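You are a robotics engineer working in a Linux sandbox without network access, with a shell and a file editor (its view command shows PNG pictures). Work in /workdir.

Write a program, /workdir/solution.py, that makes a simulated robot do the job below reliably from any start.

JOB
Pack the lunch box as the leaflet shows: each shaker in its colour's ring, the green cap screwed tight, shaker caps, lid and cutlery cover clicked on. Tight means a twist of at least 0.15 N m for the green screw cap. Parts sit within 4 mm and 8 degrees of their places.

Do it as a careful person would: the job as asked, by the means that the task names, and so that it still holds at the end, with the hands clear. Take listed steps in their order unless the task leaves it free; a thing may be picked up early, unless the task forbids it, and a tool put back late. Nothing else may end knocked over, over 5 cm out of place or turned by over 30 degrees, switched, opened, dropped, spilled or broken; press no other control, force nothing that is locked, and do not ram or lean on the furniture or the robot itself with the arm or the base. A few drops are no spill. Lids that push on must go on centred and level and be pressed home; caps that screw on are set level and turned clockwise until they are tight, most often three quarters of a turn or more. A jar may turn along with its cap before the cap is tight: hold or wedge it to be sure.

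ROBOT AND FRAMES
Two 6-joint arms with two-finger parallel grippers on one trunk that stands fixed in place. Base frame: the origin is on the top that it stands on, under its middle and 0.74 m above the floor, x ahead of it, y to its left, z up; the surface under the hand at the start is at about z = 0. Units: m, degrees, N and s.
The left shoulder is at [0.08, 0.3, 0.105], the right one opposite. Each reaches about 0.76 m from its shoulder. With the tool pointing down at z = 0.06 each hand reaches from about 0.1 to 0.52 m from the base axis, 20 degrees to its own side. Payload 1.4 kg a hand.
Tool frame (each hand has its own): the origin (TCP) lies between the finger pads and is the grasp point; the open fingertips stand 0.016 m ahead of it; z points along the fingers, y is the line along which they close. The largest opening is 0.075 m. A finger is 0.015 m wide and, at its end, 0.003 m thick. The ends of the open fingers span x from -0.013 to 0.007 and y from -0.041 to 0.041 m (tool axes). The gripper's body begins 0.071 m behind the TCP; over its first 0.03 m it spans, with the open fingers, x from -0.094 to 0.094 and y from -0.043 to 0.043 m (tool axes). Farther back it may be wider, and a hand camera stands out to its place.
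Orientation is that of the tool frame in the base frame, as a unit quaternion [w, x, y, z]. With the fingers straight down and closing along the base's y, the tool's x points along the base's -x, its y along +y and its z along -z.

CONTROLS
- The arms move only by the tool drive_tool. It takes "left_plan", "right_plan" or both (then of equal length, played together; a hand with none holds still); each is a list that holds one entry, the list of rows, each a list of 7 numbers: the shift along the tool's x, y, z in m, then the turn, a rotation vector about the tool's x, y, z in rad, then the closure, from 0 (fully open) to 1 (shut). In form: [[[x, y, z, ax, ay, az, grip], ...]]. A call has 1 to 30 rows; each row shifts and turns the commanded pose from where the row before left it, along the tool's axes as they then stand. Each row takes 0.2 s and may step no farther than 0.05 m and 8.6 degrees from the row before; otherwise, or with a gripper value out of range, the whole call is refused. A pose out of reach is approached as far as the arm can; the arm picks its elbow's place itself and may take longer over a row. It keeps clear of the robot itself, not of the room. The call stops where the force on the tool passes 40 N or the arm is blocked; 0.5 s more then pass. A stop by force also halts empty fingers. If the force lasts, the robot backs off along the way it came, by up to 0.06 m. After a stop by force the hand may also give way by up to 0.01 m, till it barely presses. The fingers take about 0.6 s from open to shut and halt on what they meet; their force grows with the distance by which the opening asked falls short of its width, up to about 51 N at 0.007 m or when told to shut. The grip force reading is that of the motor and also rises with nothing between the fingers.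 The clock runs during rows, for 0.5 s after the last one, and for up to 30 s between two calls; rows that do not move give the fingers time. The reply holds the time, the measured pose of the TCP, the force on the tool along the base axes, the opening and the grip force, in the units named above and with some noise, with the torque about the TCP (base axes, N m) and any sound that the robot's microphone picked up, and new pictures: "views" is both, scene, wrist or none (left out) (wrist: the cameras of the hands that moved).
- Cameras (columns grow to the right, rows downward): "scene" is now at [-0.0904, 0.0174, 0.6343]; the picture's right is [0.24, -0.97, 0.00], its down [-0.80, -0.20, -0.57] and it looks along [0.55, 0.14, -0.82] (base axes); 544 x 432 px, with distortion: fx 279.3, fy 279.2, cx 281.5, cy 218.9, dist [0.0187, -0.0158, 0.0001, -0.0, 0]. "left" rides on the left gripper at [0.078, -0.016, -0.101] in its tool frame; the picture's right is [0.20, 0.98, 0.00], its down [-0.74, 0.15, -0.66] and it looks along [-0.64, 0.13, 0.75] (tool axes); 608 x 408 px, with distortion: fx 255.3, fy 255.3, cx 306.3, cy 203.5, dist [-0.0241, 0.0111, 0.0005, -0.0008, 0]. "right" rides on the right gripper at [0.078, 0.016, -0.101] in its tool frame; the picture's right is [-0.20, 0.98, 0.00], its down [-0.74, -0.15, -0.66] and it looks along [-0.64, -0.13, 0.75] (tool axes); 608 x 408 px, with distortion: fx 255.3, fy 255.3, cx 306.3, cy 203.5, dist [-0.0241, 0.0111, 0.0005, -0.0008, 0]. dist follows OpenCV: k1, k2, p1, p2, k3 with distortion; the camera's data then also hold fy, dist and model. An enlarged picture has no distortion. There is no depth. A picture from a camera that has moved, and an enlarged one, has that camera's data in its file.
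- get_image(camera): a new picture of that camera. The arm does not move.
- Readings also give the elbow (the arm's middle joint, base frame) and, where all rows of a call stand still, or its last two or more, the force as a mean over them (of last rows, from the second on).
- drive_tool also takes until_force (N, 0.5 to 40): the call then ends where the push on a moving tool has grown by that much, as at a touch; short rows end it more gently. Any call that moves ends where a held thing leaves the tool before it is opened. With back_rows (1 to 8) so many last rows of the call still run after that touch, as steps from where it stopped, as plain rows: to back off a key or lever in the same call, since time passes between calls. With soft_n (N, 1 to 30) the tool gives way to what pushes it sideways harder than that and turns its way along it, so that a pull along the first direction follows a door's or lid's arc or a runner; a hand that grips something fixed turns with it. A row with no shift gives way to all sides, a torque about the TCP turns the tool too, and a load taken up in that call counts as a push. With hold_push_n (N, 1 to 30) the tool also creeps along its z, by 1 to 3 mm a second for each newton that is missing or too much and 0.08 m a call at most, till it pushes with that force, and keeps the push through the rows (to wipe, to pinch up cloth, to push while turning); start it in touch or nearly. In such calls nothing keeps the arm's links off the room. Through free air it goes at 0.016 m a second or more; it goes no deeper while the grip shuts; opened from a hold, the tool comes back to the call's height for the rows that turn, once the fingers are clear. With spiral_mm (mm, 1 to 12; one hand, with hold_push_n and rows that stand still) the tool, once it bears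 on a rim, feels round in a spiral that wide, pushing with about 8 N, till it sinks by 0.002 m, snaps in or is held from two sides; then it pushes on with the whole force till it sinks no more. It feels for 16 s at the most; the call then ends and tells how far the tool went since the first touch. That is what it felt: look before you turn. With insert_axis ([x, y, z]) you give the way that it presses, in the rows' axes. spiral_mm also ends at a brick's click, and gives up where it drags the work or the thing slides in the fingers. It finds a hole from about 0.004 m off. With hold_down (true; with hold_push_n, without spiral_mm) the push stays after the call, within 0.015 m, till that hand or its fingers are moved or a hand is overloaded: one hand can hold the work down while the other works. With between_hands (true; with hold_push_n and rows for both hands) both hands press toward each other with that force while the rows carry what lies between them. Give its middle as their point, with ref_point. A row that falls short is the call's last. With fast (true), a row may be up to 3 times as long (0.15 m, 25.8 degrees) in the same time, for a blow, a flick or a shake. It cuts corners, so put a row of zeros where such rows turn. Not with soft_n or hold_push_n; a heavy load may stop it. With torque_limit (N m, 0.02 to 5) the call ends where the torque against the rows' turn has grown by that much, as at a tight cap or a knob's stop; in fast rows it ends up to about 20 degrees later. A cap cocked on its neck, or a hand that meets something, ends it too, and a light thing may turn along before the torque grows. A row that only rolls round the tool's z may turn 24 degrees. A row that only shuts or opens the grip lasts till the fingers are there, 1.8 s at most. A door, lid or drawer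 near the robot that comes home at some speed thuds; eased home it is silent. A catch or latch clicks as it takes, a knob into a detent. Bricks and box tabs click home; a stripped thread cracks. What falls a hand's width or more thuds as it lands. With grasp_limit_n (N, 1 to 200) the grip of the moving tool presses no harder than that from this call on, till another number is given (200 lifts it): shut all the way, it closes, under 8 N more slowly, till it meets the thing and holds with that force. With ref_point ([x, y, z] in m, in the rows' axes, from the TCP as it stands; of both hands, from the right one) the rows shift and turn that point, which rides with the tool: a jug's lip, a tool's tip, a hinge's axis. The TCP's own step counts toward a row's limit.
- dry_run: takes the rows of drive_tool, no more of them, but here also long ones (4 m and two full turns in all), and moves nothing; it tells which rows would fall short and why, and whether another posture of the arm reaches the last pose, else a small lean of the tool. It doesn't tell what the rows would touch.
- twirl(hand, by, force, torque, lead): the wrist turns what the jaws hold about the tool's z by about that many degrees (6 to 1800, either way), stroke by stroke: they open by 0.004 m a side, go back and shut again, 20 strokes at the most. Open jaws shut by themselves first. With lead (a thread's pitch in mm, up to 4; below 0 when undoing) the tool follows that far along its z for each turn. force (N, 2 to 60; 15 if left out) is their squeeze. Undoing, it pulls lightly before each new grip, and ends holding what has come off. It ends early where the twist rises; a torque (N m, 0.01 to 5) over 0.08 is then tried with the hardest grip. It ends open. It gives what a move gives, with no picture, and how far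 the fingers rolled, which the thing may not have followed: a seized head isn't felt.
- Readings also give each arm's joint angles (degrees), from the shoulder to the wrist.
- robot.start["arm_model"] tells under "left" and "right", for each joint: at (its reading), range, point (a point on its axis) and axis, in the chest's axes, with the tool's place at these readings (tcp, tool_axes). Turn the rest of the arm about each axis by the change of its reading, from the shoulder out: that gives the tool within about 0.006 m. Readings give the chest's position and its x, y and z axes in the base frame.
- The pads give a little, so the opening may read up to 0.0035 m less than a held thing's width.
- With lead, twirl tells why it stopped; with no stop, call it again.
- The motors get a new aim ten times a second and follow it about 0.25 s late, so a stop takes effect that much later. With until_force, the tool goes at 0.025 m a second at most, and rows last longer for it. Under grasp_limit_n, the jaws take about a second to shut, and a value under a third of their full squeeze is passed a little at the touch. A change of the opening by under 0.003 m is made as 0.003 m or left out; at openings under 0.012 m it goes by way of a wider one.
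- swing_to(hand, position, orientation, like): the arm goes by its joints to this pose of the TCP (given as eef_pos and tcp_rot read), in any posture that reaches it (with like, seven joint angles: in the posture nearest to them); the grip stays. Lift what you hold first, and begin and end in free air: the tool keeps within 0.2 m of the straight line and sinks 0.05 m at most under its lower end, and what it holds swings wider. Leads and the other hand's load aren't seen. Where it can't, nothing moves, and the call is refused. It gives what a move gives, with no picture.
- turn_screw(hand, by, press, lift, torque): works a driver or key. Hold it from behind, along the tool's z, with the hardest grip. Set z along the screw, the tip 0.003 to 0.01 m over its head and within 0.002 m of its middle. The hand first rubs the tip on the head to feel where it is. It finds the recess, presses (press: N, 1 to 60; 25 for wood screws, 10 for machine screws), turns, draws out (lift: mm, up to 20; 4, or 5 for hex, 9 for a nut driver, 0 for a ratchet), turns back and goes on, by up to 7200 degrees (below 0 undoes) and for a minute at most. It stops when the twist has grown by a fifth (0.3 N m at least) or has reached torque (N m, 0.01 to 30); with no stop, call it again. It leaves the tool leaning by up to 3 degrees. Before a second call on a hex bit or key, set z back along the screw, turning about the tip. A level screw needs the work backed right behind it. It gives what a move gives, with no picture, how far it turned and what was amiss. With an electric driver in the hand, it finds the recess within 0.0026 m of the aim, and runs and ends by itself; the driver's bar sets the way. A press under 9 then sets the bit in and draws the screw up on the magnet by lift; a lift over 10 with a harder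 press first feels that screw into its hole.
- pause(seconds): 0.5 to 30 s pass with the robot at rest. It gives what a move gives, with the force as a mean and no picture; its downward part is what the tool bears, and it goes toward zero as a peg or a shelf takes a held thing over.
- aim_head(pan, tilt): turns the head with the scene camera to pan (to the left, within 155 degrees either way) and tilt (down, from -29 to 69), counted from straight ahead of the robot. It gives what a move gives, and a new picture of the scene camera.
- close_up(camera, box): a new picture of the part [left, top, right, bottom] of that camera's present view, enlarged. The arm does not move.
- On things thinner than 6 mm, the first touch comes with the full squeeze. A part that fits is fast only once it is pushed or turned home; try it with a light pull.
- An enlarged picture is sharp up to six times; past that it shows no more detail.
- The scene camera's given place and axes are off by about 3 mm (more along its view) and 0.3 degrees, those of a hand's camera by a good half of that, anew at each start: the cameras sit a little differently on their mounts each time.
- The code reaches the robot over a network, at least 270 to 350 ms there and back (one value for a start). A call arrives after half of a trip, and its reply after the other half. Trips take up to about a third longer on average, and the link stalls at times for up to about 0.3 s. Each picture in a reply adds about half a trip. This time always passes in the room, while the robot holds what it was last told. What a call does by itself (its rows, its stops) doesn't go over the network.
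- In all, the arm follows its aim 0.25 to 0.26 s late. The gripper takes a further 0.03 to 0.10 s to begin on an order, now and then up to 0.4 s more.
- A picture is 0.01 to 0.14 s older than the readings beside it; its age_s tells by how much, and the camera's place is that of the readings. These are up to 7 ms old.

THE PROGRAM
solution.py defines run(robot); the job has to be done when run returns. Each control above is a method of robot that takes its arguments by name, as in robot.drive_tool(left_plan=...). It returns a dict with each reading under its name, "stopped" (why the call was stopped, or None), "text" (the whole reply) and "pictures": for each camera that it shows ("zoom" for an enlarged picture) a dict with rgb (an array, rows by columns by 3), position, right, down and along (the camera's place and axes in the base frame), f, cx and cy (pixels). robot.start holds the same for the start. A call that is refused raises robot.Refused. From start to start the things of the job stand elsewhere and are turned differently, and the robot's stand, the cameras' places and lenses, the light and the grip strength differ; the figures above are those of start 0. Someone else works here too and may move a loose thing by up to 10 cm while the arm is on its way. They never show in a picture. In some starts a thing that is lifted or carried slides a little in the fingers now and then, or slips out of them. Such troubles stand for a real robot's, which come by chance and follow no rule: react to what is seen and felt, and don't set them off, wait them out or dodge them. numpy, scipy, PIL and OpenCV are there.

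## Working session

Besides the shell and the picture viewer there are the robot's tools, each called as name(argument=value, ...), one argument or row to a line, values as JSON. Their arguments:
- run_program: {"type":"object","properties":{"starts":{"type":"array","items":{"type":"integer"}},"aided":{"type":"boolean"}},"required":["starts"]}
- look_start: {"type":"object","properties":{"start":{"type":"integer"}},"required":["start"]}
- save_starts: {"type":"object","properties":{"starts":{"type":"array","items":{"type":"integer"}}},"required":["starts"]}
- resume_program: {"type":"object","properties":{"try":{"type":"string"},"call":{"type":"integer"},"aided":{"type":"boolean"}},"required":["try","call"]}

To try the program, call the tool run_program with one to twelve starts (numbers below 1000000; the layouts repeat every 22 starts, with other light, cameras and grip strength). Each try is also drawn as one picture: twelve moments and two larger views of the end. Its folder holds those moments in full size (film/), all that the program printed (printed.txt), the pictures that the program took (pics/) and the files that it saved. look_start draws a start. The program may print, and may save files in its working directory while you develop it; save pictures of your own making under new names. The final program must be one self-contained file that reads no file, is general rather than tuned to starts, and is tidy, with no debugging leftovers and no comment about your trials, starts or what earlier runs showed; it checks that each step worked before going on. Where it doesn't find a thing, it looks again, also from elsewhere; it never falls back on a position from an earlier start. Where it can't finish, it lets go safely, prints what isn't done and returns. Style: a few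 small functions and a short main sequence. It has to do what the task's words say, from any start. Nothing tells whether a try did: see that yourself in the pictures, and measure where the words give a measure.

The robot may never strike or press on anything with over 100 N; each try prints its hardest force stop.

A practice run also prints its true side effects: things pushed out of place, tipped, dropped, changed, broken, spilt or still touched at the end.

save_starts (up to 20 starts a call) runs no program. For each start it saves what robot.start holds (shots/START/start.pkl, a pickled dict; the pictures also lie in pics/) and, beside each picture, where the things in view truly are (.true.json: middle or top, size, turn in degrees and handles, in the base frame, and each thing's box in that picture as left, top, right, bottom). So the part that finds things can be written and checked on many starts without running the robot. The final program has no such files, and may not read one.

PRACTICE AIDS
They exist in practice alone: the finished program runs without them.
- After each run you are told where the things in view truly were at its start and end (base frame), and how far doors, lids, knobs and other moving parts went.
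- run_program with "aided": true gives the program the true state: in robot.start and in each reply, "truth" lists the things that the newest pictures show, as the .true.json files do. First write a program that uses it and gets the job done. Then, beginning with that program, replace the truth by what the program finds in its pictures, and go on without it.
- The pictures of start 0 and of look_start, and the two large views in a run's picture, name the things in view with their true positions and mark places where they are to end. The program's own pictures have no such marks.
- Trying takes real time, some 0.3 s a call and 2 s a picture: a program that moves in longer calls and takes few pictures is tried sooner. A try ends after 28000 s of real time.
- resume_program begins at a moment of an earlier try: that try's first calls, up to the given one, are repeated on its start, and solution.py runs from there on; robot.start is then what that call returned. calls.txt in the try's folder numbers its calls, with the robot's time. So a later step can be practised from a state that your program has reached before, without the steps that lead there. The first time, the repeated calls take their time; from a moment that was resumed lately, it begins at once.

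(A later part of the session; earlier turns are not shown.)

```bash
cd /workdir; cat src/a_geometry.py src/b_solids.py src/c_parts.py
```

```text
"""Packs the lunch box as its leaflet shows. Lengths are in mm, angles in degrees; a pose is a 4 x 4 matrix."""
from collections import namedtuple
from contextlib import suppress
from copy import copy
from functools import cached_property, lru_cache
from itertools import product

import cv2
import numpy as np
from numpy.linalg import inv, norm
from scipy.optimize import least_squares
from scipy.spatial import ConvexHull
from scipy.spatial.distance import cdist
from scipy.spatial.transform import Rotation

cv2.setNumThreads(1)


# ---------------------------------------------------------------- poses

def pose(shift=(0, 0, 0), turn=(0, 0, 0)):
    """The pose with this shift and this rotation vector."""
    result = np.eye(4)
    result[:3, :3] = cv2.Rodrigues(np.radians(np.asarray(turn, float)))[0]
    result[:3, 3] = shift
    return result


def shift(x=0.0, y=0.0, z=0.0):
    return pose((x, y, z))


def turn(x=0.0, y=0.0, z=0.0):
    return pose(turn=(x, y, z))


def twist(of):
    """The shift and the rotation vector of a pose, as six numbers."""
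    return np.r_[of[:3, 3], Rotation.from_matrix(of[:3, :3]).as_rotvec(degrees=True)]


def carried(by, points):
    return np.asarray(points, float) @ by[:3, :3].T + by[:3, 3]


def apart(first, second):
    """How far two poses lie from each other, seen from above."""
    return norm(first[:2, 3] - second[:2, 3])


def heading(vector):
    return np.degrees(np.arctan2(vector[1], vector[0]))


def wrapped(angle, period=360.0):
    return (angle + period / 2) % period - period / 2


def lean(of):
    """The angle between a pose's z axis and the upright."""
    return np.degrees(np.arccos(np.clip(of[2, 2], -1, 1)))


def level(of, z=None):
    """The upright pose at the same place and with the same heading."""
    return pose((of[0, 3], of[1, 3], of[2, 3] if z is None else z), (0, 0, heading(of[:, 0])))
# ---------------------------------------------------------------- solids

def block(length, width, low, high, x=0.0, y=0.0):
    return np.array([(x + i * length / 2, y + j * width / 2, z) for i in (-1, 1) for j in (-1, 1) for z in (low, high)])


def lathe(profile, x=0.0, y=0.0, sides=24):
    """The points of a round body, from pairs of radius and height."""
    angle = np.arange(sides) * 2 * np.pi / sides
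    return np.vstack([np.c_[x + r * np.cos(angle), y + r * np.sin(angle), np.full(sides, z)] for r, z in profile])


def drum(radius, low, high, x=0.0, y=0.0):
    return lathe([(radius, low), (radius, high)], x, y)


def globe(radius):
    return lathe([(radius * np.cos(a), radius * np.sin(a)) for a in np.radians(np.arange(-81, 82, 18))], sides=20)


def rounded(length, width, low, high, radius, x=0.0, y=0.0):
    """A block with all edges rounded."""
    corners = block(length - 2 * radius, width - 2 * radius, low + radius, high - radius, x, y)
    bulge = lathe([(radius * np.cos(a), radius * np.sin(a)) for a in np.radians([-90, -60, -30, 0, 30, 60, 90])], sides=12)
    return (corners[:, None] + bulge).reshape(-1, 3)


class Solid:
    """A convex body of one colour, less a convex hollow that opens where it meets the body's faces."""

    def __init__(self, colour, points, hollow=None):
        self.colour = colour
        self.points = np.asarray(points, float)
        self.middle = (self.points.min(0) + self.points.max(0)) / 2
        self.radius = norm(self.points - self.middle, axis=1).max()
        hulls = [ConvexHull(p) for p in (points, hollow) if p is not None]
        self.planes = [np.unique(hull.equations.round(5), axis=0) for hull in hulls]
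        self.edges = np.concatenate([self._edges(hull) for hull in hulls])
        if hollow is not None:
            outer, inner = self.planes
            self.planes[1] = inner[norm(inner[:, None] - outer, axis=2).min(1) > 1e-3]

    @staticmethod
    def _edges(hull):
        """For each edge: its two ends and the normals of its two faces."""
        face, corner = np.nonzero(hull.neighbors > np.arange(len(hull.neighbors))[:, None])
        ends = [hull.points[hull.simplices[face, (corner + k) % 3]] for k in (1, 2)]
        normals = [hull.equations[face, :3], hull.equations[hull.neighbors[face, corner], :3]]
        return np.stack(ends + normals, 1)[(normals[0] * normals[1]).sum(1) < 0.9999]

    @staticmethod
    def _span(planes, eye, rays):
        """Where rays enter and leave a convex hull, and the faces there."""
        slope = rays @ planes[:, :3].T
        reach = -(planes[:, :3] @ eye + planes[:, 3]) / np.where(slope == 0, 1e-12, slope)
        enter, leave = np.where(slope < 0, reach, -np.inf), np.where(slope >= 0, reach, np.inf)
        return enter.max(1), leave.min(1), planes[enter.argmax(1), :3], -planes[leave.argmin(1), :3]

    def hit(self, eye, rays):
        """How far unit rays go to this solid (infinite where they miss it), and its normal there."""
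        depth, normal = np.full(len(rays), np.inf), np.zeros((len(rays), 3))
        way = self.middle - eye
        near = way @ way - (rays @ way) ** 2 < self.radius ** 2
        if near.any():
            enter, leave, facing, _ = self._span(self.planes[0], eye, rays[near])
            if len(self.planes) > 1:
                first, last, _, inner = self._span(self.planes[1], eye, rays[near])
                through = (first <= enter + 0.01) & (last > enter)
                enter, facing = np.where(through, last, enter), np.where(through[:, None], inner, facing)
            depth[near], normal[near] = np.where((enter < leave - 0.01) & (enter > 0), enter, np.inf), facing
        return depth, normal

    def distance(self, points):
        """How far points lie outside this solid, at the least."""
        outside = [(points @ planes[:, :3].T + planes[:, 3]).max(-1) for planes in self.planes]
        return outside[0] if len(outside) == 1 else np.maximum(outside[0], -outside[1])

    def rim(self, count):
        """Points round the footprint: their places, their outward normals, and the solid's bottom and top there."""
        corners = self.points[ConvexHull(self.points[:, :2]).vertices, :2]
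        sides = np.roll(corners, -1, 0) - corners
        lengths = norm(sides, axis=1)
        ends = np.sqrt(lengths).cumsum()
        mark = (np.arange(count) + 0.5) * ends[-1] / count
        side = np.searchsorted(ends, mark)
        places = corners[side] + sides[side] * (1 - (ends[side] - mark) / np.sqrt(lengths[side]))[:, None]
        normals = sides[side, ::-1] * (1, -1) / lengths[side, None]
        spans = [self._span(self.planes[0], np.r_[point, 0], np.array([[0, 0, 1.0]]))[:2] for point in places - 1.2 * normals]
        return places, normals, np.array(spans)[..., 0]


def cast(bodies, eye, rays):
    """Traces unit rays to bodies (pairs of solids and pose). Gives depth, colour name and normal for each ray."""
    depth, colour, normal = np.full(len(rays), np.inf), np.full(len(rays), 'wood', 'U8'), np.zeros((len(rays), 3))
    for solids, at in bodies:
        own_eye, own_rays = carried(inv(at), eye), rays @ at[:3, :3]
        for solid in solids:
            reach, facing = solid.hit(own_eye, own_rays)
            nearer = reach < depth
            depth[nearer], colour[nearer], normal[nearer] = reach[nearer], solid.colour, facing[nearer] @ at[:3, :3].T
    return depth, colour, normal


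def clearance(points, margins, bodies):
    """For each set of points: how far all of them keep from the table and from the bodies, beyond their margins."""
    gaps = points[..., 2] - margins + 8
    low, high = (points - margins[:, None]).min((0, 1)) - 20, (points + margins[:, None]).max((0, 1)) + 20
    for solids, at in bodies:
        for solid in solids:
            corners = carried(at, solid.points)
            if (corners.min(0) > high).any() or (corners.max(0) < low).any():
                continue
            near = ((points - carried(at, solid.middle)) ** 2).sum(-1) < (solid.radius + margins + 20) ** 2
            if near.any():
                apart = solid.distance(carried(inv(at), points[near])) - np.broadcast_to(margins, near.shape)[near]
                gaps[near] = np.minimum(gaps[near], apart)
    return np.minimum(gaps.min(-1), 20)
# ---------------------------------------------------------------- parts

# For each colour: its tint less that of the table's wood, and how much that varies.
COLOURS = {
    'wood': ((0, 0, 0), (0.45, 0.04, 0.06)),
    'teal': ((-0.5, -0.85, 0.27), (0.6, 0.22, 0.08)),
    'white': ((0.25, -0.12, 0.21), (0.3, 0.04, 0.05)),
    'black': ((-1.3, -0.08, 0.17), (0.3, 0.1, 0.1)),
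    'steel': ((-0.27, -0.11, 0.18), (0.2, 0.04, 0.05)),
    'green': ((-0.33, -0.55, -0.65), (0.4, 0.12, 0.2)),
    'orange': ((-0.29, 0.43, -0.58), (0.4, 0.08, 0.2)),
    'tomato': ((-0.33, 0.18, -1.2), (0.4, 0.06, 0.3)),
    'blue': ((-0.15, -0.62, 0.65), (0.4, 0.14, 0.12)),
    'yellow': ((-0.1, 0.02, -0.39), (0.3, 0.1, 0.11)),
    'amber': ((-0.69, 0.1, -0.6), (0.3, 0.05, 0.18)),
    'slate': ((-0.23, -0.21, 0.47), (0.35, 0.06, 0.06)),
    'walnut': ((-1.0, 0.18, -0.15), (0.3, 0.06, 0.08)),
    'oak': ((-0.4, 0.06, -0.12), (0.3, 0.05, 0.08)),
    'robot': ((-1.2, -0.1, 0.2), (0.4, 0.1, 0.1)),
}


class Kind:
    """A kind of thing, with its origin under its middle and x along its length.

    It looks the same after a turn by `period` (0: round). The first `telling` solids are those to search for, in
    steps of `step`, at the height `foot`; a find needs that `merit`. Each of the `holds` is a heading, a place along
    and across it, and the width there; the fingers cover the heights `pads` and close with `force`."""

    def __init__(self, solids, period, step, telling=1, merit=0.45, foot=0, holds=(), pads=(0, 0), force=50):
        self.solids, self.period, self.step, self.merit, self.foot = solids, period, step, merit, foot
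        self.holds, self.pads, self.force, self.soft = holds, pads, force, force < 5
        self.rims = [(solid.colour, *solid.rim(32 // telling)) for solid in solids[:telling]]
        self.hem = np.concatenate([np.c_[places, spans[:, k]] for _, places, _, spans in self.rims for k in (0, 1)])
        self.points = np.concatenate([solid.points for solid in solids])
        self.radius, self.height = norm(self.points[:, :2], axis=1).max(), self.points[:, 2].max()
        self.thin = np.ptp(self.points[:, 1]) < 5


def ring(colour, bore, x):
    """A ring on the box's floor, with its lead-in."""
    return [Solid(colour, drum(bore + 3, FLOOR, 11.1, x, ROW), drum(bore, FLOOR, 11.1, x, ROW)),
            Solid(colour, drum(bore + 3, 11.1, 13.3, x, ROW), lathe([(bore, 11.1), (bore + 2.8, 13.3)], x, ROW))]


def slot(angle, wall):
    """The two ribs on a wall of the box that take a divider."""
    profile = ((2, FLOOR), (5, FLOOR), (2, 35.5), (5, 39.5), (4.2, 39.5))
    return [Solid('teal', carried(turn(z=angle), [(x, side * y, z) for x in (wall - 5, wall) for y, z in profile])) for side in (-1, 1)]


def shaker(colour):
    solids = [Solid(colour, drum(10, 0, 35.5)), Solid('steel', lathe([(8.1, 35.5), (8.1, 40.5), (7, 42.7)]))]
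    return Kind(solids, 0, 2.5, 2, holds=[(0, 0, 0, 20)], pads=(19, 35), force=25)


def shaker_cap(colour):
    return Kind([Solid(colour, lathe([(11.9, 0), (11.9, 11.2), (7, 12)]))], 0, 2.5, holds=[(0, 0, 0, 23.8)], pads=(1.5, 11))


def cutlery(colour, head):
    solids = [Solid(colour, rounded(93, 10.2, 0, 8, 2.8, -21)), Solid(colour, head)]
    return Kind(solids, 360, 3, 2, foot=12, holds=[(0, -5, 0, 10), (180, 5, 0, 10)], pads=(1, 8), force=25)


def divider(length, notch, places):
    solids = [Solid('white', block(length, 3, 0, 36), block(4, 3, notch, notch + 18))]
    return Kind(solids, 180, 5, foot=6, holds=[(0, x, 0, 3) for x in places], pads=(20, 36), force=25)


FLOOR, ROW = 3.6, 35.75
POT_X, SALT_X, PEPPER_X, SEATS_X = 28.6, 66.6, 95.3, (88.7, 22.9, 55.8)
BOX = Kind([Solid('teal', block(226, 146, 0, 42), block(220, 140, FLOOR, 42)),
            *ring('white', 10.75, SALT_X), *ring('black', 10.75, PEPPER_X), *ring('teal', 20.75, POT_X),
            *slot(0, 110), *slot(90, 70), *slot(180, 110), *slot(270, 70),
            *(Solid('teal', drum(11, FLOOR, 5.5, x, -ROW), drum(8, FLOOR, 5.5, x, -ROW)) for x in SEATS_X)], 360, 9,
           holds=[(angle, 25, across, 3) for angle, across in ((0, 71.5), (0, -71.5), (180, 71.5), (180, -71.5))], pads=(26, 42))
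LID = Kind([Solid('teal', block(233.5, 153.5, 0, 25)),
            Solid('teal', np.r_[block(149.5, 55.5, 25, 35.8), block(145.3, 51.3, 38, 38)], block(144.5, 50.5, 25, 38)),
            Solid('teal', block(144.5, 2.6, 25, 34.3))], 180, 9, holds=[(0, 0, 0, 55.5)], pads=(27, 38))
COVER = Kind([Solid('white', block(157, 62.6, 0, 9)), Solid('white', block(48.5, 11.4, 9, 20))], 180, 5,
             holds=[(0, 0, 0, 12), (90, 0, 0, 50)], pads=(10.5, 20))
LONG_DIVIDER, SHORT_DIVIDER = divider(219, 18, [0]), divider(139, 0, [-18, 28])
ICE_PACK = Kind([Solid('blue', rounded(92, 45, 0, 36, 3.5))], 180, 5, holds=[(0, 0, 0, 45)], pads=(19, 33), force=25)
FRITTATA = Kind([Solid('yellow', rounded(43, 43, 0, 30, 3))], 90, 4, holds=[(0, 0, 0, 43)], pads=(13, 28), force=3)
TOMATO = Kind([Solid('tomato', globe(12.3) + (0, 0, 12))], 0, 2.5, holds=[(0, 0, 0, 24)], pads=(7, 18), force=3)
POT = Kind([Solid('amber', drum(20, 0, 34)), Solid('white', lathe([(17.2, 34), (17.2, 42.7), (16, 44)]), drum(14, 34, 44))],
           0, 2.5, 2, holds=[(0, 0, 0, 40)], pads=(18, 34), force=15)
SALT, PEPPER, WHITE_CAP, BLACK_CAP = shaker('white'), shaker('black'), shaker_cap('white'), shaker_cap('black')
GREEN_CAP = Kind([Solid('green', lathe([(21.2, 0), (21.2, 11.9), (18.5, 15.5)]))], 0, 3, holds=[(0, 0, 0, 43)], pads=(1.5, 12))
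SPOON = cutlery('green', lathe([(6, 0.2), (10, 8)]) * (2.24, 1, 1) + (46, 0, 0))
FORK = cutlery('orange', np.r_[block(31.5, 20, 2.5, 5.5, 51.75), block(1, 9, 2.5, 5.5, 25.5)])

LEAFLET = Kind([Solid('teal', carried(turn(y=30), block(0.6, 94.5, 13, 75, -0.3, -150))),
                Solid('white', [(x, y, z) for x, z in ((0, 0), (151, 262), (186, 0)) for y in (-213, 213)])], 360, 8)
BOARD = Kind([Solid('walnut', block(240, 226, 0, 10)), Solid('yellow', block(214, 200, 10, 40))], 180, 9, merit=0.2)
TRAY = Kind([Solid('slate', block(146, 62, 0, 6))], 180, 6)
DISH = Kind([Solid('white', block(163, 46, 0, 6))], 180, 5)
RACK = Kind([Solid('oak', block(100, 15, 0, 19, 0, y)) for y in (-31, -13, 13, 31)], 180, 5)
REST = Kind([Solid('oak', block(10, 86, 0, 12, x)) for x in (-42, 42)], 180, 5)
RACKED = Kind([Solid('white', block(219, 3, 6, 42, 0, 22)), Solid('white', block(139, 3, 6, 42, 0, -22)), *RACK.solids], 360, 5, 2)

THINGS = {'leaflet': LEAFLET, 'box': BOX, 'lid': LID, 'cover': COVER, 'rack': RACK, 'long divider': LONG_DIVIDER,
          'short divider': SHORT_DIVIDER, 'board': BOARD, 'tray': TRAY, 'dish': DISH, 'ice pack': ICE_PACK,
          'frittata 1': FRITTATA, 'frittata 2': FRITTATA, 'tomato 1': TOMATO, 'tomato 2': TOMATO, 'tomato 3': TOMATO,
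          'pot': POT, 'salt shaker': SALT, 'pepper shaker': PEPPER, 'green cap': GREEN_CAP, 'white cap': WHITE_CAP,
          'black cap': BLACK_CAP, 'spoon': SPOON, 'fork': FORK, 'rest': REST}
```

```bash
cd /workdir; cat src/d_fit.py src/e_kin.py src/f_search.py
```

```text
# ---------------------------------------------------------------- pictures and outline fitting

TINT_AXES = np.float32([[1 / 3, 1 / 3, 1 / 3], [1, -1, 0], [0, -1, 1]])


def tints(rgb):
    """Log brightness, log red over green and log blue over green: light and exposure only add to these."""
    return np.log(np.float32(rgb) + 6) @ TINT_AXES.T


class View:
    """A picture without distortion, with its camera's pose and what of the robot may hide things in it."""

    def __init__(self, picture):
        self.focal = np.array([picture['f'], picture.get('fy', picture['f'])])
        self.centre = np.array([picture['cx'], picture['cy']])
        self.lens = np.array([[self.focal[0], 0, self.centre[0]], [0, self.focal[1], self.centre[1]], [0, 0, 1]])
        self.rgb = picture['rgb']
        if picture.get('dist') is not None:
            self.rgb = cv2.undistort(self.rgb, self.lens, np.array(picture['dist'], float))
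        self.size = np.array(self.rgb.shape[1::-1])
        self.smooth = cv2.GaussianBlur(np.float32(self.rgb), (0, 0), 0.7)
        axes = Rotation.from_matrix(np.c_[picture['right'], picture['down'], picture['along']])
        self.pose = pose(1000 * np.array(picture['position']), axes.as_rotvec(degrees=True))
        self.screens, self._likeness = [], {}

    @cached_property
    def tint(self):
        """The picture's tints less that of the table, which is found as the one that explains most wood and paper."""
        whole = tints(self.smooth)
        ground = self.at_height(np.mgrid[:self.size[1]:8, :self.size[0]:8].transpose(1, 2, 0)[..., ::-1], 0)
        near = norm(ground - (250, 150, 0), axis=2) < 800
        tint = whole[::8, ::8][near | (near.mean() < 0.1)]
        guesses = np.mgrid[0.02:0.33:0.02, -0.5:-0.19:0.02].reshape(2, -1).T
        bare, paper = (cdist(guesses + offset, tint[:, 1:]) < 0.05 for offset in ((0, 0), (-0.1, 0.19)))
        best = ((bare.sum(1) + 0.8 * paper.sum(1) + 20) * np.exp(-50 * ((guesses - (0.18, -0.33)) ** 2).sum(1))).argmax()
        wood = np.r_[np.median(tint[:, 0]) + 0.3, guesses[best]]
        near = tint[(norm(tint[:, 1:] - wood[1:], axis=1) < 0.06) & (tint[:, 0] > wood[0] - 1)]
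        return whole - np.float32(np.median(near, 0) if len(near) > 100 else wood)

    def likeness(self, colour):
        """A picture of how well each pixel matches a colour, from 0 to 100."""
        if colour not in self._likeness:
            tint, spread = np.float32(COLOURS[colour])
            off = cv2.transform(np.square((self.tint - tint) / spread), np.ones((1, 3)))
            self._likeness[colour] = np.int16(100 / (1 + (off / 6) ** 3))
        return self._likeness[colour]

    def shows(self, colour, points):
        """How well the picture matches a colour at rows of points, from 0 to 1; -1 outside the picture."""
        local = cv2.transform(np.float32(points), self.lens @ inv(self.pose)[:3])
        depth = np.maximum(local[..., 2], 1e-3)
        found = cv2.remap(self.likeness(colour), local[..., 0] / depth, local[..., 1] / depth, cv2.INTER_NEAREST, borderValue=-100)
        return found / np.float32(100)

    @property
    def eye(self):
        return self.pose[:3, 3]

    def pixels(self, points):
        local = carried(inv(self.pose), points)
        return local[..., :2] / np.maximum(local[..., 2:], 1e-3) * self.focal + self.centre

    def rays(self, pixels):
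        flat = (np.asarray(pixels, float) - self.centre) / self.focal
        rays = np.concatenate([flat, np.ones_like(flat[..., :1])], -1) @ self.pose[:3, :3].T
        return rays / norm(rays, axis=-1, keepdims=True)

    def at_height(self, pixels, z):
        rays = self.rays(pixels)
        return self.eye + rays * (z - self.eye[2]) / np.minimum(rays[..., 2:], -1e-3)

    def inside(self, pixels, margin=4):
        return ((pixels > margin) & (pixels < self.size - 1 - margin)).all(-1)

    def crop(self, points):
        """The box in the picture to enlarge for these points."""
        pixels = np.clip(self.pixels(points), 0, self.size)
        half = self.size * np.clip((np.ptp(pixels, axis=0) + 24) / self.size, 1 / 6, 1).max() / 2
        middle = np.clip((pixels.min(0) + pixels.max(0)) / 2, half, self.size - half)
        return [int(edge) for edge in np.r_[middle - half, middle + half]]

    def sample(self, pixels):
        pixels = np.float32(pixels)
        return cv2.remap(self.smooth, pixels[..., 0], pixels[..., 1], cv2.INTER_LINEAR, borderMode=cv2.BORDER_REPLICATE)


class Outline:
    """The points on a body's edges that a view should show, and the change of colour expected across each."""

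    def __init__(self, view, solids, at, others=(), most=500):
        self.view = view
        points, along = self._edge_points(solids, at, most)
        pixels = view.pixels(carried(at, points))
        across = (view.pixels(carried(at, points + 0.1 * along)) - pixels)[:, ::-1] * (1, -1)
        across /= norm(across, axis=1, keepdims=True) + 1e-9
        depth = norm(carried(at, points) - view.eye, axis=1)
        gap = np.maximum(1.5, 0.4 * view.focal[0] / depth)[:, None]
        rays = view.rays(np.r_[pixels - gap * across, pixels, pixels + gap * across])
        traced = cast([(solids, at), *others, *view.screens], view.eye, rays)
        reach, colour, normal = (np.array(np.split(part, 3)) for part in traced)
        reach = np.minimum(reach, 1e4)
        seam = (colour[0] == colour[2]) & ((normal[0] * normal[2]).sum(1) > 0.95) & (abs(reach[0] - reach[2]) < 4)
        keep = (reach[1] > depth - 1.5) & ~seam & (colour != 'robot').all(0)
        self.points, self.across, self.origin = points[keep], across[keep], pixels[keep]
        self.change = np.array([np.subtract(COLOURS[b][0], COLOURS[a][0]) for a, b in colour[::2, keep].T]).reshape(-1, 3)
        self.change[:, 0] = np.sign(self.change[:, 0]) * np.maximum(abs(self.change[:, 0]) - 0.7, 0) / 2
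        self.coloured = norm(self.change, axis=1) > 0.1

    def _edge_points(self, solids, at, most):
        view, eye = self.view, carried(inv(at), self.view.eye)
        start, end, first, second = np.concatenate([solid.edges for solid in solids]).transpose(1, 0, 2)
        horizon = ((start - eye) * first).sum(1) * ((start - eye) * second).sum(1) < 0
        keep = horizon | ((first * second).sum(1) < 0.8)
        start, way = start[keep], (end - start)[keep]
        length = np.r_[0, norm(way, axis=1).cumsum()]
        mark = np.linspace(0, length[-1], 8 * most + 2)[1:-1]
        edge = np.searchsorted(length, mark) - 1
        along = way[edge] / norm(way[edge], axis=1, keepdims=True)
        points = start[edge] + along * (mark - length[edge])[:, None]
        shown = np.flatnonzero(view.inside(view.pixels(carried(at, points))))
        apart = 2.5 * norm(eye) / view.focal[0] / (mark[1] - mark[0])
        shown = shown[::int(max(len(shown) / most, apart, 0.5) + 0.5)]
        return points[shown], along[shown]

    def search(self, span):
        """Looks across each edge point. Gives the offsets (pixels) and strengths of the likely edges there."""
        pitch = max(1.0, span / 16)
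        steps = np.arange(-np.ceil(span / pitch) - 4, np.ceil(span / pitch) + 5) * pitch
        line = self.origin[:, None] + steps[:, None] * self.across[:, None]
        side = self.across[:, None, ::-1] * (1.2, -1.2)
        colours = (self.view.sample(line) + self.view.sample(line + side) + self.view.sample(line - side)) / 3
        profile = tints(colours)
        slope, contrast = (norm(values[:, 4:-2] - values[:, 2:-4], axis=2) for values in (colours, profile))
        before, peak, after = slope[:, :-2], slope[:, 1:-1], slope[:, 2:]
        offset = steps[4:-4] + pitch * np.clip((after - before) / (2 * (2 * peak - before - after) + 1e-6), -0.5, 0.5)
        strength = ((peak >= before) & (peak > after)) * (1 - 1 / (1 + (contrast[:, 1:-1] / 0.07) ** 2))
        step = (profile[:, 6:-2] + profile[:, 7:-1] - profile[:, 2:-6] - profile[:, 1:-7]) / 2
        match = np.einsum('psc,pc->ps', step, self.change) / ((self.change ** 2).sum(1, keepdims=True) + 1e-6)
        return offset, strength * np.where(self.coloured[:, None], np.clip(2.5 * match - 0.2, 0.03, 1), 0.5)

    def misses(self, at):
        """How far each point lies across its edge from where the search began, and how that goes with the pose."""
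        tried = [at] + [at @ pose(d[:3], d[3:]) for d in 0.01 * np.eye(6)]
        across = ((self.view.pixels([carried(t, self.points) for t in tried]) - self.origin) * self.across).sum(2)
        return across[0], (across[1:] - across[0]).T / 0.01


class Fit:
    """Fits a body's pose to its edges in some views.

    `loose` says how far the body may have shifted and turned from the guess, about the pose `pivot` if one is
    given, and `span` how far to look for edges. `score` is the share of colour edges that the pictures bear out,
    `doubt` what is left uncertain."""

    def __init__(self, views, solids, guess, loose, span, others=(), pivot=None, most=500):
        self.guess, self.pose = guess, guess
        self.score, self.count, self.doubt = 0.0, 0, np.maximum(loose, 1e-3)
        lever = np.eye(4) if pivot is None else inv(pivot) @ guess
        seen = np.array([twist(lever @ pose(d[:3], d[3:]) @ inv(lever)) for d in 0.01 * np.eye(6)]) / 0.01 / self.doubt
        self.prior = seen @ seen.T
        for wide in (span, span / 2.5, span / 8):
            self.outlines = [Outline(view, solids, self.pose, others, most) for view in views]
            self.outlines = [outline for outline in self.outlines if len(outline.points) > 5]
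            if not self.outlines:
                return
            scales = [self._scale(outline) for outline in self.outlines]
            found = [outline.search(max(wide * s, 4)) for outline, s in zip(self.outlines, scales)]
            for window in wide * np.array([0.6, 0.4, 0.28, 0.2]):
                self._step(found, scales, window, wide == span)
        self._rate(found, scales)

    def _scale(self, outline):
        """Pixels to the millimetre."""
        return outline.view.focal[0] / np.median(norm(carried(self.pose, outline.points) - outline.view.eye, axis=1))

    def _step(self, found, scales, within, coarse):
        weight = self.prior
        pull = -weight @ twist(inv(self.guess) @ self.pose)
        for outline, (offset, strength), scale in zip(self.outlines, found, scales):
            now, slope = outline.misses(self.pose)
            miss, window = offset - now[:, None], max(within * scale, 0.9)
            belief = strength * np.exp(-0.5 * (miss / window) ** 2)
            belief *= np.where(outline.coloured, 1, 0.3 if coarse else 1)[:, None] / (belief.sum(1, keepdims=True) + 0.15)
            trust = min(30 / len(now), 1) / max(min(window, 2.5), 0.25 * scale) ** 2
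            weight = weight + trust * slope.T @ (slope * belief.sum(1, keepdims=True))
            pull = pull + trust * slope.T @ (belief * miss).sum(1)
        step = np.linalg.solve(weight, pull)
        self.pose, self.doubt = self.pose @ pose(step[:3], step[3:]), np.sqrt(np.diag(inv(weight)))

    def _rate(self, found, scales):
        borne, coloured = [], []
        for outline, (offset, strength), scale in zip(self.outlines, found, scales):
            close = abs(offset - outline.misses(self.pose)[0][:, None]) < max(1.3, 0.7 * scale)
            borne.append(np.minimum((strength * close).max(1) / 0.4, 1))
            coloured.append(outline.coloured)
        borne, coloured = np.concatenate(borne), np.concatenate(coloured)
        self.count = len(borne)
        self.score = np.average(borne, weights=np.where(coloured, 1, 0.15))
# ---------------------------------------------------------------- kinematics

SIDE = {'left': 1, 'right': -1}
LOWEST = np.array([-148, -88, 20, -88, 2, -118])
HIGHEST = np.array([173, 118, 175, 88, 178, 118])
DOWN, HEAD = turn(y=180), (-160, 0, 640, 1)
UPPER_ARM, FOREARM, WRIST_DROP, TOOL = 264.0, (245.0, 60.0), 74.0, (44.0, 0.0, 166.3)


def foot(hand):
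    """Where an arm's first axis stands, at the height of the shoulder."""
    return np.array([60.0, 300.0 * SIDE[hand], 105.0])


def links(hand, joints):
    """The poses of shoulder, elbow, wrist, hand and tool."""
    side = SIDE[hand]
    shoulder = pose(foot(hand), (0, 0, -side * joints[0])) @ pose((20, 0, 0), (0, joints[1], 0))
    elbow = shoulder @ pose((0, 0, UPPER_ARM), (0, joints[2] - 90, 0))
    wrist = elbow @ pose((FOREARM[0], 0, FOREARM[1]), (0, joints[3] - 90, 0))
    palm = wrist @ pose((0, 0, -WRIST_DROP), (side * (joints[4] - 90), 0, 0)) @ turn(z=side * joints[5]) @ DOWN
    return shoulder, elbow, wrist, palm, palm @ pose(TOOL)


def tool_at(hand, joints):
    return links(hand, joints)[-1]


def joints_for(hand, tool):
    """The joint angles for a tool pose; beyond the arm's length the elbow comes out below its range."""
    side = SIDE[hand]
    palm = carried(tool, np.negative(TOOL)) - foot(hand)
    yaw = heading(palm)
    axes = turn(z=-yaw) @ tool @ DOWN
    pitch, sway, roll = heading(axes[2::-2, 2]), -np.degrees(np.arcsin(axes[1, 2])), heading(axes[1, 1::-1])
    out = norm(palm[:2]) - 20 + WRIST_DROP * np.sin(np.radians(pitch))
    up = palm[2] + WRIST_DROP * np.cos(np.radians(pitch))
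    upper, fore, span = UPPER_ARM, norm(FOREARM), np.hypot(out, up)
    shoulder = np.degrees(np.arctan2(out, up) - np.arccos(np.clip((upper ** 2 + span ** 2 - fore ** 2) / (2 * upper * span), -1, 1)))
    elbow = np.degrees(np.arccos(np.clip((span ** 2 - upper ** 2 - fore ** 2) / (2 * upper * fore), -1, 1))) + heading(FOREARM)
    elbow -= max(span - upper - fore, 0)
    return np.array([-side * yaw, shoulder, elbow, pitch + 180 - shoulder - elbow, 90 + side * sway, side * roll])


def burden(joints):
    """The torque of the arm's own weight at each joint, in N m."""
    upper, fore, pitch = np.radians(np.cumsum(joints[1:4]) - (0, 90, 180))
    wrist = -1.6 * np.sin(pitch)
    elbow = wrist + 4.9 * np.cos(fore) + 1.45 * np.sin(fore)
    return np.array([0, elbow + 8.1 * np.sin(upper), elbow, wrist, 0.63 * np.cos(np.radians(joints[4])) * np.cos(pitch), 0])


def crowding(hand, tool):
    """How much room a hand has before the robot's own guard keeps it from its stand or from the other arm."""
    side = SIDE[hand]
    body, camera = carried(tool, [(-28, 0, -56), (94, -20 * side, -95)]) * (1, side, 1)
    zones = ((body, (60, 300, 0), (60, 300, 101), 144), (body, (60, 232, 0), (60, 368, 44), 122),
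             (camera, (60, 300, 0), (60, 300, 101), 88), (body, (60, -300, 0), (60, -300, 400), 225),
             (body, (-60, 0, 0), (-10, 0, 480), 115), (camera, (-60, 0, 0), (-10, 0, 480), 80))
    points, low, high, radius = (np.array(column) for column in zip(*zones))
    return (norm(points - np.clip(points, low, high), axis=1) - radius).min()


def finger(side):
    """A finger's cross-sections from tip to root, its inner face at y = 0."""
    return [block(7 - back, thick, z, z, (7 + back) / 2, side * thick / 2)[::2]
            for z, back, thick in ((16, -5, 2.5), (-16, -37, 7.5), (-54, -75, 24), (-72, -96, 24))]


FINGERS = {side: [Solid('robot', np.vstack(finger(side)[:2])), Solid('robot', np.vstack(finger(side)[1:]))] for side in (-1, 1)}
FINGERTIPS = [Solid('black', [(x, side * (37.7 + y), z) for z, back, thick in ((15.5, -3, 2), (13, -6.6, 3), (-16, -30, 7.5))
                              for x in (6.3, back) for y in (0, thick)]) for side in (-1, 1)]
PAD = np.array([(x, 0, z) for z in np.arange(15.5, -12, -1) for x in np.arange(6, max(z - 19, -13), -1)])
PALM = [Solid('robot', block(106, 92, -95, -70, -43)), Solid('robot', drum(30, -200, -95, -44))]
LIMBS = [[Solid('robot', block(80, 80, -40, 304))], [Solid('robot', block(325, 76, -38, 98, 122))],
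         [Solid('robot', block(130, 80, -105, 35, 30))]]
STAND = [*(Solid('robot', points) for y in (-300, 300) for points in (drum(42, 0, 140, 60, y), block(72, 202, 0, 6, 60, y))),
         Solid('robot', drum(55, 0, 20)), Solid('robot', np.r_[drum(28, 0, 1), drum(28, 480, 481, -125)])]


def hand_bodies(tool, opening):
    return [(PALM, tool)] + [(FINGERS[side], tool @ shift(y=side * opening / 2)) for side in (-1, 1)]


def hand_points(hand, opening):
    """Points all over a hand, and how far to keep things from each."""
    points = []
    for z in (16, 11, 5, -1, -8, -16, -28, -40, -54):
        back, thick = z - 21, np.interp(z, (-54, -16, 16), (24, 7.5, 2.5))
        for x in np.linspace(7, back, 2 + int((7 - back) / (6.5 if z > -20 else 14))):
            points += [(x, side * (opening / 2 + thick), z, max(-z / 12, 0)) for side in (-1, 1)]
    points += [(x, y * max(40, opening / 2 + 20), -72, 12) for x in (-90, -44, 3) for y in (-1, 0, 1)]
    points = np.array([*points, (89, -16 * SIDE[hand], -116, 26), (40, -8 * SIDE[hand], -122, 14), (-44, 0, -130, 38),
                       (-44, 0, -185, 45), (-44, 0, -240, 50)])
    return points[:, :3], points[:, 3]
# ---------------------------------------------------------------- finding things

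def within_reach(points):
    return (np.hypot(points[:, 0] - 60, abs(points[:, 1]) - 300) < 780) & (points[:, 0] > -130)


def rim_match(view, kind, places, z, gap, stride=1):
    """For places (x, y, heading): how well the picture has the kind's colours inside its outline and not outside."""
    angle = np.radians(places[:, 2])
    spin, middle = np.complex64(np.exp(1j * angle))[:, None], np.complex64(places[:, :2] @ (1, 1j))[:, None]
    steps = []
    for colour, points, normals, spans in kind.rims:
        points, normals = (np.complex64(part[::stride] @ (1, 1j)) * spin for part in (points, normals))
        points += middle
        far_side = ((points - complex(*view.eye[:2])) * normals.conj()).real > 0
        heights = np.where(far_side, *np.float32(z + spans[::stride, ::-1].T))
        probes = (points + way * normals for way in (-gap, gap))
        inner, outer = (view.shows(colour, cv2.merge([probe.real, probe.imag, heights])) for probe in probes)
        steps.append(np.where(np.minimum(inner, outer) < 0, 0.2, inner * (1 - 0.9 * outer)))
    return np.hstack(steps).mean(1)


def candidates(view, kind, z, around, radius, count):
    """The best few places of a kind in one picture, each as its match and its pose."""
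    stride = max(1, int(0.6 * kind.step * view.focal[0] / norm(view.eye - np.r_[around[:2], 0])))
    coloured = cv2.dilate(view.likeness(kind.rims[0][0])[::stride, ::stride], np.ones((5, 5))) > 50
    spots = view.at_height(np.argwhere(coloured)[:, ::-1] * stride, z + kind.rims[0][3].mean())
    spots[:, :2] = (spots[:, :2] / kind.step).round() * kind.step
    near = (norm(spots[:, :2] - around[:2], axis=1) < radius + kind.radius) & within_reach(spots)
    spots = np.unique(spots[near].round(2), axis=0)
    if len(spots):
        ways = spots - view.eye
        spots = spots[cast(view.screens, view.eye, ways / norm(ways, axis=1, keepdims=True))[0] > norm(ways, axis=1)]
    if not len(spots):
        return []
    middle = kind.rims[0][1].mean(0)
    headings = np.arange(0, max(kind.period, 1), np.degrees(1.4 * kind.step / norm(kind.rims[0][1] - middle, axis=1).max()))
    offsets = np.array([np.r_[-turn(z=angle)[:2, :2] @ middle, angle] for angle in headings])
    places = (spots[:, None] * (1, 1, 0) + offsets).reshape(-1, 3)
    for stride, kept in ((4, 1500), (1, 300)):
        batches = np.array_split(places, len(places) // 20000 + 1)
        match = np.concatenate([rim_match(view, kind, batch, z, kind.step, stride) for batch in batches])
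        best = np.argsort(-match)[:kept]
        places, match = places[best], match[best]
    found = []
    for value, (x, y, angle) in zip(match, places):
        if value > 0.25 and len(found) < count and all(norm(at[:2, 3] - (x, y)) > 5 * kind.step for _, at in found):
            found.append((value, pose((x, y, z), (0, 0, angle))))
    return found


def search(views, kind, z, around, radius, count=1, others=()):
    """The likely poses of a kind of thing at a height and near a point, the best first, each with its merit."""
    rough = [(value, at, view) for view in views for value, at in candidates(view, kind, z, around, radius, count + 2)]
    fitted = []
    for _, at, view in sorted(rough, key=lambda item: -item[0])[:3 * count + 4]:
        for guess in (at, at @ turn(z=180)) if kind is BOX else (at,):
            loose = (2 * kind.step, 2 * kind.step, 0, 0, 0, 6 if kind.period else 0)
            fit = Fit([view], kind.solids, guess, loose, 2 * kind.step, others, most=250)
            place = np.r_[fit.pose[:2, 3], heading(fit.pose[:, 0])]
            match = rim_match(view, kind, place[None], z, 1 + 0.4 * kind.step)[0]
            if norm(place[:2] - around[:2]) < radius:
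                fitted.append((np.sqrt(match * fit.score), fit.pose))
    found = []
    for merit, at in sorted(fitted, key=lambda item: -item[0]):
        if all(norm(at[:2, 3] - other[:2, 3]) > 5 * kind.step for _, other in found):
            found.append((merit, at))
    return found
```

```bash
cd /workdir; cat src/g_arm.py src/h_scene.py
```

```text
# ---------------------------------------------------------------- arms

LAG = np.array([0.45, 0.55, 0.7, 0.8, 0.8, 0.68])
STIFFNESS = np.radians([80, 80, 80, 10, 10, 10])
ROW_UNITS = np.repeat([0.001, np.pi / 180], 3)
WIDEST = 75.0
# An arm's errors: shift of its foot, offsets of its joints, give of its big and small joints, pose of its tool.
USUAL_ERRORS = np.r_[np.zeros(9), 0.07, 0.5, np.zeros(6)]
ERROR_SPREAD = np.r_[8, 8, 8, 1, 1, 1, 2.5, 2.5, 2.5, 0.04, 0.2, 1.2, 1.2, 1.2, 0.2, 0.2, 0.2]


class Trouble(Exception):
    """A step did not work."""


def joint_errors(errors, joints):
    return errors[3:9] + np.repeat(errors[9:11], 3) * burden(joints)


def true_tool(hand, errors, joints):
    return pose(errors[:3]) @ tool_at(hand, joints + joint_errors(errors, joints)) @ pose(errors[11:14], errors[14:])


class Arm:
    """One arm. `joints` are as read, `goal` is where they were last sent, and `pose` is where the tool truly is."""

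    def __init__(self, robot, hand):
        self.robot, self.hand = robot, hand
        self.errors, self.lag = USUAL_ERRORS.copy(), {way: LAG.copy() for way in (-1, 1)}
        self.aim, self.sent, self.sense, self.sag = None, None, np.zeros(6), np.zeros(6)
        self.closure, self.squeeze, self.push, self.snapped, self.refused = 0.0, 200, 0, False, []
        self.read(robot.start)
        self.goal = self.joints
        self.frame = View(robot.start['pictures'][hand])
        self.mount = self.stated_mount = inv(tool_at(hand, self.joints)) @ self.frame.pose

    def read(self, reply):
        rotation = Rotation.from_quat(np.roll(reply[self.hand + '_tcp_rot'], -1)).as_rotvec(degrees=True)
        self.joints = joints_for(self.hand, pose(1000 * np.array(reply[self.hand + '_eef_pos']), rotation))
        self.opening, self.torque = 1000 * reply[self.hand + '_opening'], reply[self.hand + '_moment'][2]
        self.snapped |= 'snap' in reply.get('text', '')

    @property
    def pose(self):
        return self.tool(self.joints)

    def tool(self, joints):
        return true_tool(self.hand, self.errors, joints)

    def camera(self, joints, errors):
        return true_tool(self.hand, errors, joints) @ self.mount

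    def solve(self, tool):
        """The joint readings at which the tool truly has this pose."""
        joints = joints_for(self.hand, pose(-self.errors[:3]) @ tool @ pose(-self.errors[11:14], -self.errors[14:]))
        return joints - joint_errors(self.errors, joints - self.errors[3:9])

    def bodies(self):
        limbs = links(self.hand, self.joints + joint_errors(self.errors, self.joints))
        return hand_bodies(self.pose, self.opening) + [(solids, pose(self.errors[:3]) @ at) for solids, at in zip(LIMBS, limbs)]

    def regain(self):
        """Makes the commanded pose known again, as it isn't at first or after a stop."""
        self.sense, self.sag, self.push = np.zeros(6), np.zeros(6), 0
        for rise in (0, 8, 20):
            aim = np.clip(joints_for(self.hand, shift(z=rise) @ tool_at(self.hand, self.joints)), LOWEST, HIGHEST)
            tool = tool_at(self.hand, aim)
            tool[:3, 3] = tool[:3, 3].round(1)
            orientation = np.roll(Rotation.from_matrix(tool[:3, :3]).as_quat(), 1)
            try:
                self.read(self.robot.swing_to(hand=self.hand, position=list(tool[:3, 3] / 1000), orientation=list(orientation)))
            except self.robot.Refused:
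                continue
            self.aim, self.goal, self.sent = aim, aim, tool
            return
        self.aim, self.goal, self.sent = self.joints, self.joints, tool_at(self.hand, self.joints)

    def _rows(self, aim):
        """The fewest rows that take the command to these joint angles. The robot takes rows to four decimals."""
        aim = np.clip(aim, LOWEST - 1.5, HIGHEST + 1.5)
        for count in range(int(abs(aim - self.aim).max() / 12) + 1, 200):
            sent, rows = self.sent, []
            for joints in np.linspace(self.aim, aim, count + 1)[1:]:
                rows.append((twist(inv(sent) @ tool_at(self.hand, joints)) * ROW_UNITS).round(4))
                sent = sent @ pose(*np.split(rows[-1] / ROW_UNITS, 2))
            if (norm(np.reshape(rows / ROW_UNITS, (-1, 2, 3)), axis=2) < (45, 8.4)).all():
                break
        self.aim, self.sent = aim, sent
        return [[*row, self.closure] for row in rows]

    def command(self, aims):
        """Sends the command through these joint angles."""
        rows = [row for aim in aims for row in self._rows(aim)]
        for first in range(0, len(rows), 30):
            reply = self.robot.drive_tool(**{self.hand + '_plan': [rows[first:first + 30]]}, grasp_limit_n=self.squeeze)
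            self.read(reply)
            if 'out of reach' in reply['text']:
                self.refused.append(self.joints)
            if reply['stopped'] or 'out of reach' in reply['text']:
                self.regain()
                raise Trouble(f'the {self.hand} arm was stopped: {reply["stopped"] or "out of reach"}')

    def _lead(self, joints):
        """How far the command has to lead the soft joints for the tool to push straight down."""
        if not self.push:
            return 0
        heights = np.array([tool_at(self.hand, joints + step)[2, 3] for step in np.r_[np.zeros((1, 6)), 0.01 * np.eye(6)]])
        return -self.push * np.degrees(heights[1:] - heights[0]) / 10 / STIFFNESS

    def follow(self, path):
        """Takes the joints along a path. The command leads each joint by what its friction holds it back."""
        if self.aim is None:
            self.regain()
        aims = []
        for joints in path:
            moved = joints - self.goal
            self.sense, self.goal = np.where(abs(moved) > 0.03, np.sign(moved), self.sense), joints
            lag = np.where(self.sense > 0, self.lag[1], self.lag[-1]) + (0, 0.055 * abs(burden(joints)[1]), 0, 0, 0, 0)
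            aims.append(joints + self.sense * lag + self.sag + self._lead(joints))
        self.command(aims)

    def land(self, tool, within=np.inf, path=()):
        """Brings the tool to a pose, always from the same side, and again while it is off. Learns friction and sag."""
        joints, self.sag = self.solve(tool), np.zeros(6)
        sense = np.where([0, 1, 1, 1, 0, 0], np.sign(self.solve(shift(z=-10) @ tool) - joints), 1)
        for _ in range(6):
            self.follow([*path, *(joints - sense * back for back in (1.5, 1.5, 0.9, 0.5, 0.2, 0))])
            slight = np.clip(joints - self.joints, -0.3, 0.3)
            for way, lag in self.lag.items():
                self.lag[way] = np.clip(lag + 0.3 * (sense == way) * way * slight, LAG - 0.35, LAG + 0.35)
            if norm((self.pose - tool)[:3, 3] * (1, 1, 0.3)) < within:
                break
            path, self.sag = (), self.sag + 0.7 * np.clip(joints - self.joints - slight, -1.5, 1.5)

    def line(self, start, end, step):
        """The joint angles along a straight line between two poses of the tool."""
        way = twist(inv(start) @ end)
        shares = np.linspace(0, 1, int(max(norm(way[:3]), 1.5 * norm(way[3:])) / step) + 2)[1:]
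        return [self.solve(start @ pose(share * way[:3], share * way[3:])) for share in shares]

    def slide(self, tool, step=8):
        self.follow(self.line(self.tool(self.goal), tool, step))

    def settle(self, tool):
        """Lowers the tool onto a pose, making up for the height that it is off by."""
        self.slide(shift(z=5) @ tool)
        for most in (7, 2, 2):
            short = min(self.pose[2, 3] - tool[2, 3] - 0.4, most)
            if short > 0.4:
                self.slide(shift(z=-short) @ self.tool(self.goal), 1.5)

    def press(self, force):
        self.push = force
        self.follow([self.goal] * 2)

    def relax(self):
        """Takes all load off what the tool touches."""
        self.sense, self.sag, self.push, self.goal = np.zeros(6), np.zeros(6), 0, self.joints
        self.follow([self.goal] * 2)

    def grip(self, opening, force=200):
        self.closure, self.squeeze = float(np.clip(1 - opening / WIDEST, 0, 1)), force
        self.command([self.aim] * 2)

    def look(self, points=None):
        """A picture from the hand's camera: all of it, or enlarged to show some points."""
        if points is None:
            view = View(self.robot.get_image(camera=self.hand)['pictures'][self.hand])
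        else:
            self.frame.pose = self.camera(self.joints, self.errors)
            view = View(self.robot.close_up(camera=self.hand, box=self.frame.crop(points))['pictures']['zoom'])
        view.joints = joints_for(self.hand, view.pose @ inv(self.stated_mount))
        view.opening = self.opening
        return self.place(view)

    def place(self, view):
        """Gives a view of this arm its true pose, and the hand as a screen."""
        view.pose = self.camera(view.joints, self.errors)
        view.screens = hand_bodies(self.tool(view.joints), view.opening)
        return view
# ---------------------------------------------------------------- the scene

class Part:
    """A thing in the room. It rides on its carrier, a part or an arm, if it has one.

    `doubt` is how far off its place may be; one that is `adrift` has been lost and may lie on anything."""

    def __init__(self, name, kind):
        self.name, self.kind, self.carrier, self.offset = name, kind, None, shift(z=kind.foot)
        self.found, self.adrift, self.doubt = False, False, 7.0
        self.period, self.hold, self.origin, self.failures = kind.period, None, None, []

    @property
    def root(self):
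        return self.carrier.root if isinstance(self.carrier, Part) else self

    @property
    def known(self):
        return self.root.found

    @property
    def pose(self):
        return self.offset if self.carrier is None else self.carrier.pose @ self.offset

    @property
    def body(self):
        return self.kind.solids, self.pose

    @property
    def hem(self):
        return carried(self.pose, self.kind.hem)

    def put(self, at, carrier=None):
        self.found, self.carrier, self.offset = True, carrier, at if carrier is None else inv(carrier.pose) @ at

    def lose(self, z=None):
        self.put(level(self.pose, z))
        self.found, self.adrift, self.doubt = False, True, 7.0

    def like(self, at):
        """Of the poses that look the same as this one, the one nearest to the part's present heading."""
        off = heading(at[:, 0]) - heading(self.pose[:, 0])
        return at @ turn(z=(wrapped(off, self.period) if self.period else 0) - off)

    def covers(self, point):
        local = carried(inv(self.pose), point)
        return any((solid.planes[0] @ np.r_[local, 1]).max() < 4 for solid in self.kind.solids)


class Scene:
    """The robot and what it knows of the things round it."""

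    def __init__(self, robot):
        self.robot = robot
        self.arms = [Arm(robot, hand) for hand in SIDE]
        self.parts = {name: Part(name, kind) for name, kind in THINGS.items()}
        self.done, self.borders = set(), None

    def __getitem__(self, name):
        return self.parts[name]

    def bodies(self, *but):
        return [part.body for part in self.parts.values() if part.known and part not in but]

    def loose(self):
        """The things of the job that lie by themselves."""
        return [part for part in self.parts.values() if part.kind.holds and part.carrier is None]

    def stake_out(self):
        """Takes the stretch of table that the things of the job lie on as the one to work in."""
        self.borders = ConvexHull(np.concatenate([part.hem[:, :2] for part in self.loose() if part.known])).equations

    def beyond(self, points):
        return (points[..., :2] @ self.borders[:, :2].T + self.borders[:, 2]).max(-1)


def ground(scene, part, at):
    """The height of what a part would lie on at this place."""
    flat = [other.body for other in scene.parts.values() if other.known and other.kind in (TRAY, DISH, BOX, LID, COVER)]
    return max(100 - cast(flat, np.r_[at[:2, 3], 100], np.array([[0, 0, -1.0]]))[0][0], 0) if part.kind.radius < 55 else at[2, 3]


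def pick_out(scene, part, views, around=(250, 0), radius=1000):
    """Where some pictures show a part lying, apart from look-alikes that are known; None if they don't."""
    colour = part.kind.solids[0].colour
    rivals = [other for other in scene.parts.values() if other is not part and other.known and other.kind.solids[0].colour == colour]
    for merit, at in search(views, part.kind, part.pose[2, 3], np.array(around), radius, min(len(rivals), 2) + 1):
        if merit > part.kind.merit and not any(rival.covers(at[:3, 3] + (0, 0, 6)) for rival in rivals):
            sight = views[0].eye - at[:3, 3]
            return part.like(shift(*sight * (ground(scene, part, at) - at[2, 3]) / sight[2]) @ at)


def head_view(scene, pan, crops):
    """Enlarged pictures from the head at this pan. `crops` gives their boxes for the whole picture."""
    whole = View(scene.robot.aim_head(pan=pan, tilt=58)['pictures']['scene'])
    views = [View(scene.robot.close_up(camera='scene', box=box)['pictures']['zoom']) for box in crops(whole)]
    for view in views:
        view.screens = [body for arm in scene.arms for body in arm.bodies()]
    return views


def halves(view):
    boxes = (np.tile(view.centre, 2) + view.focal[0] * np.array([-0.35, y - 0.28, 0.35, y + 0.28]) for y in (-0.24, 0.24))
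    return [[int(edge) for edge in box] for box in boxes]


def survey(scene, parts):
    """Looks the table over from the head for these parts."""
    views = [view for pan in (70, 42, 14, -14, -42, -70) for view in head_view(scene, pan, halves)]
    arms, leaflet = views[0].screens, scene['leaflet']
    for part in parts:
        for view in views:
            view.screens = arms + [leaflet.body] * leaflet.known
        if part.name == 'rack':
            for _, at in search(views, RACKED, 0, np.zeros(2), 1200)[:1]:
                part.put(at)
                scene['long divider'].put(at @ shift(0, 22, 6))
                scene['short divider'].put(at @ shift(0, -22, 6))
        elif part.name == 'rest':
            if scene['fork'].known:
                part.put(level(scene['fork'].pose, 0) @ shift(y=26.5))
        elif not part.known and (at := pick_out(scene, part, views)) is not None:
            part.put(at)
```

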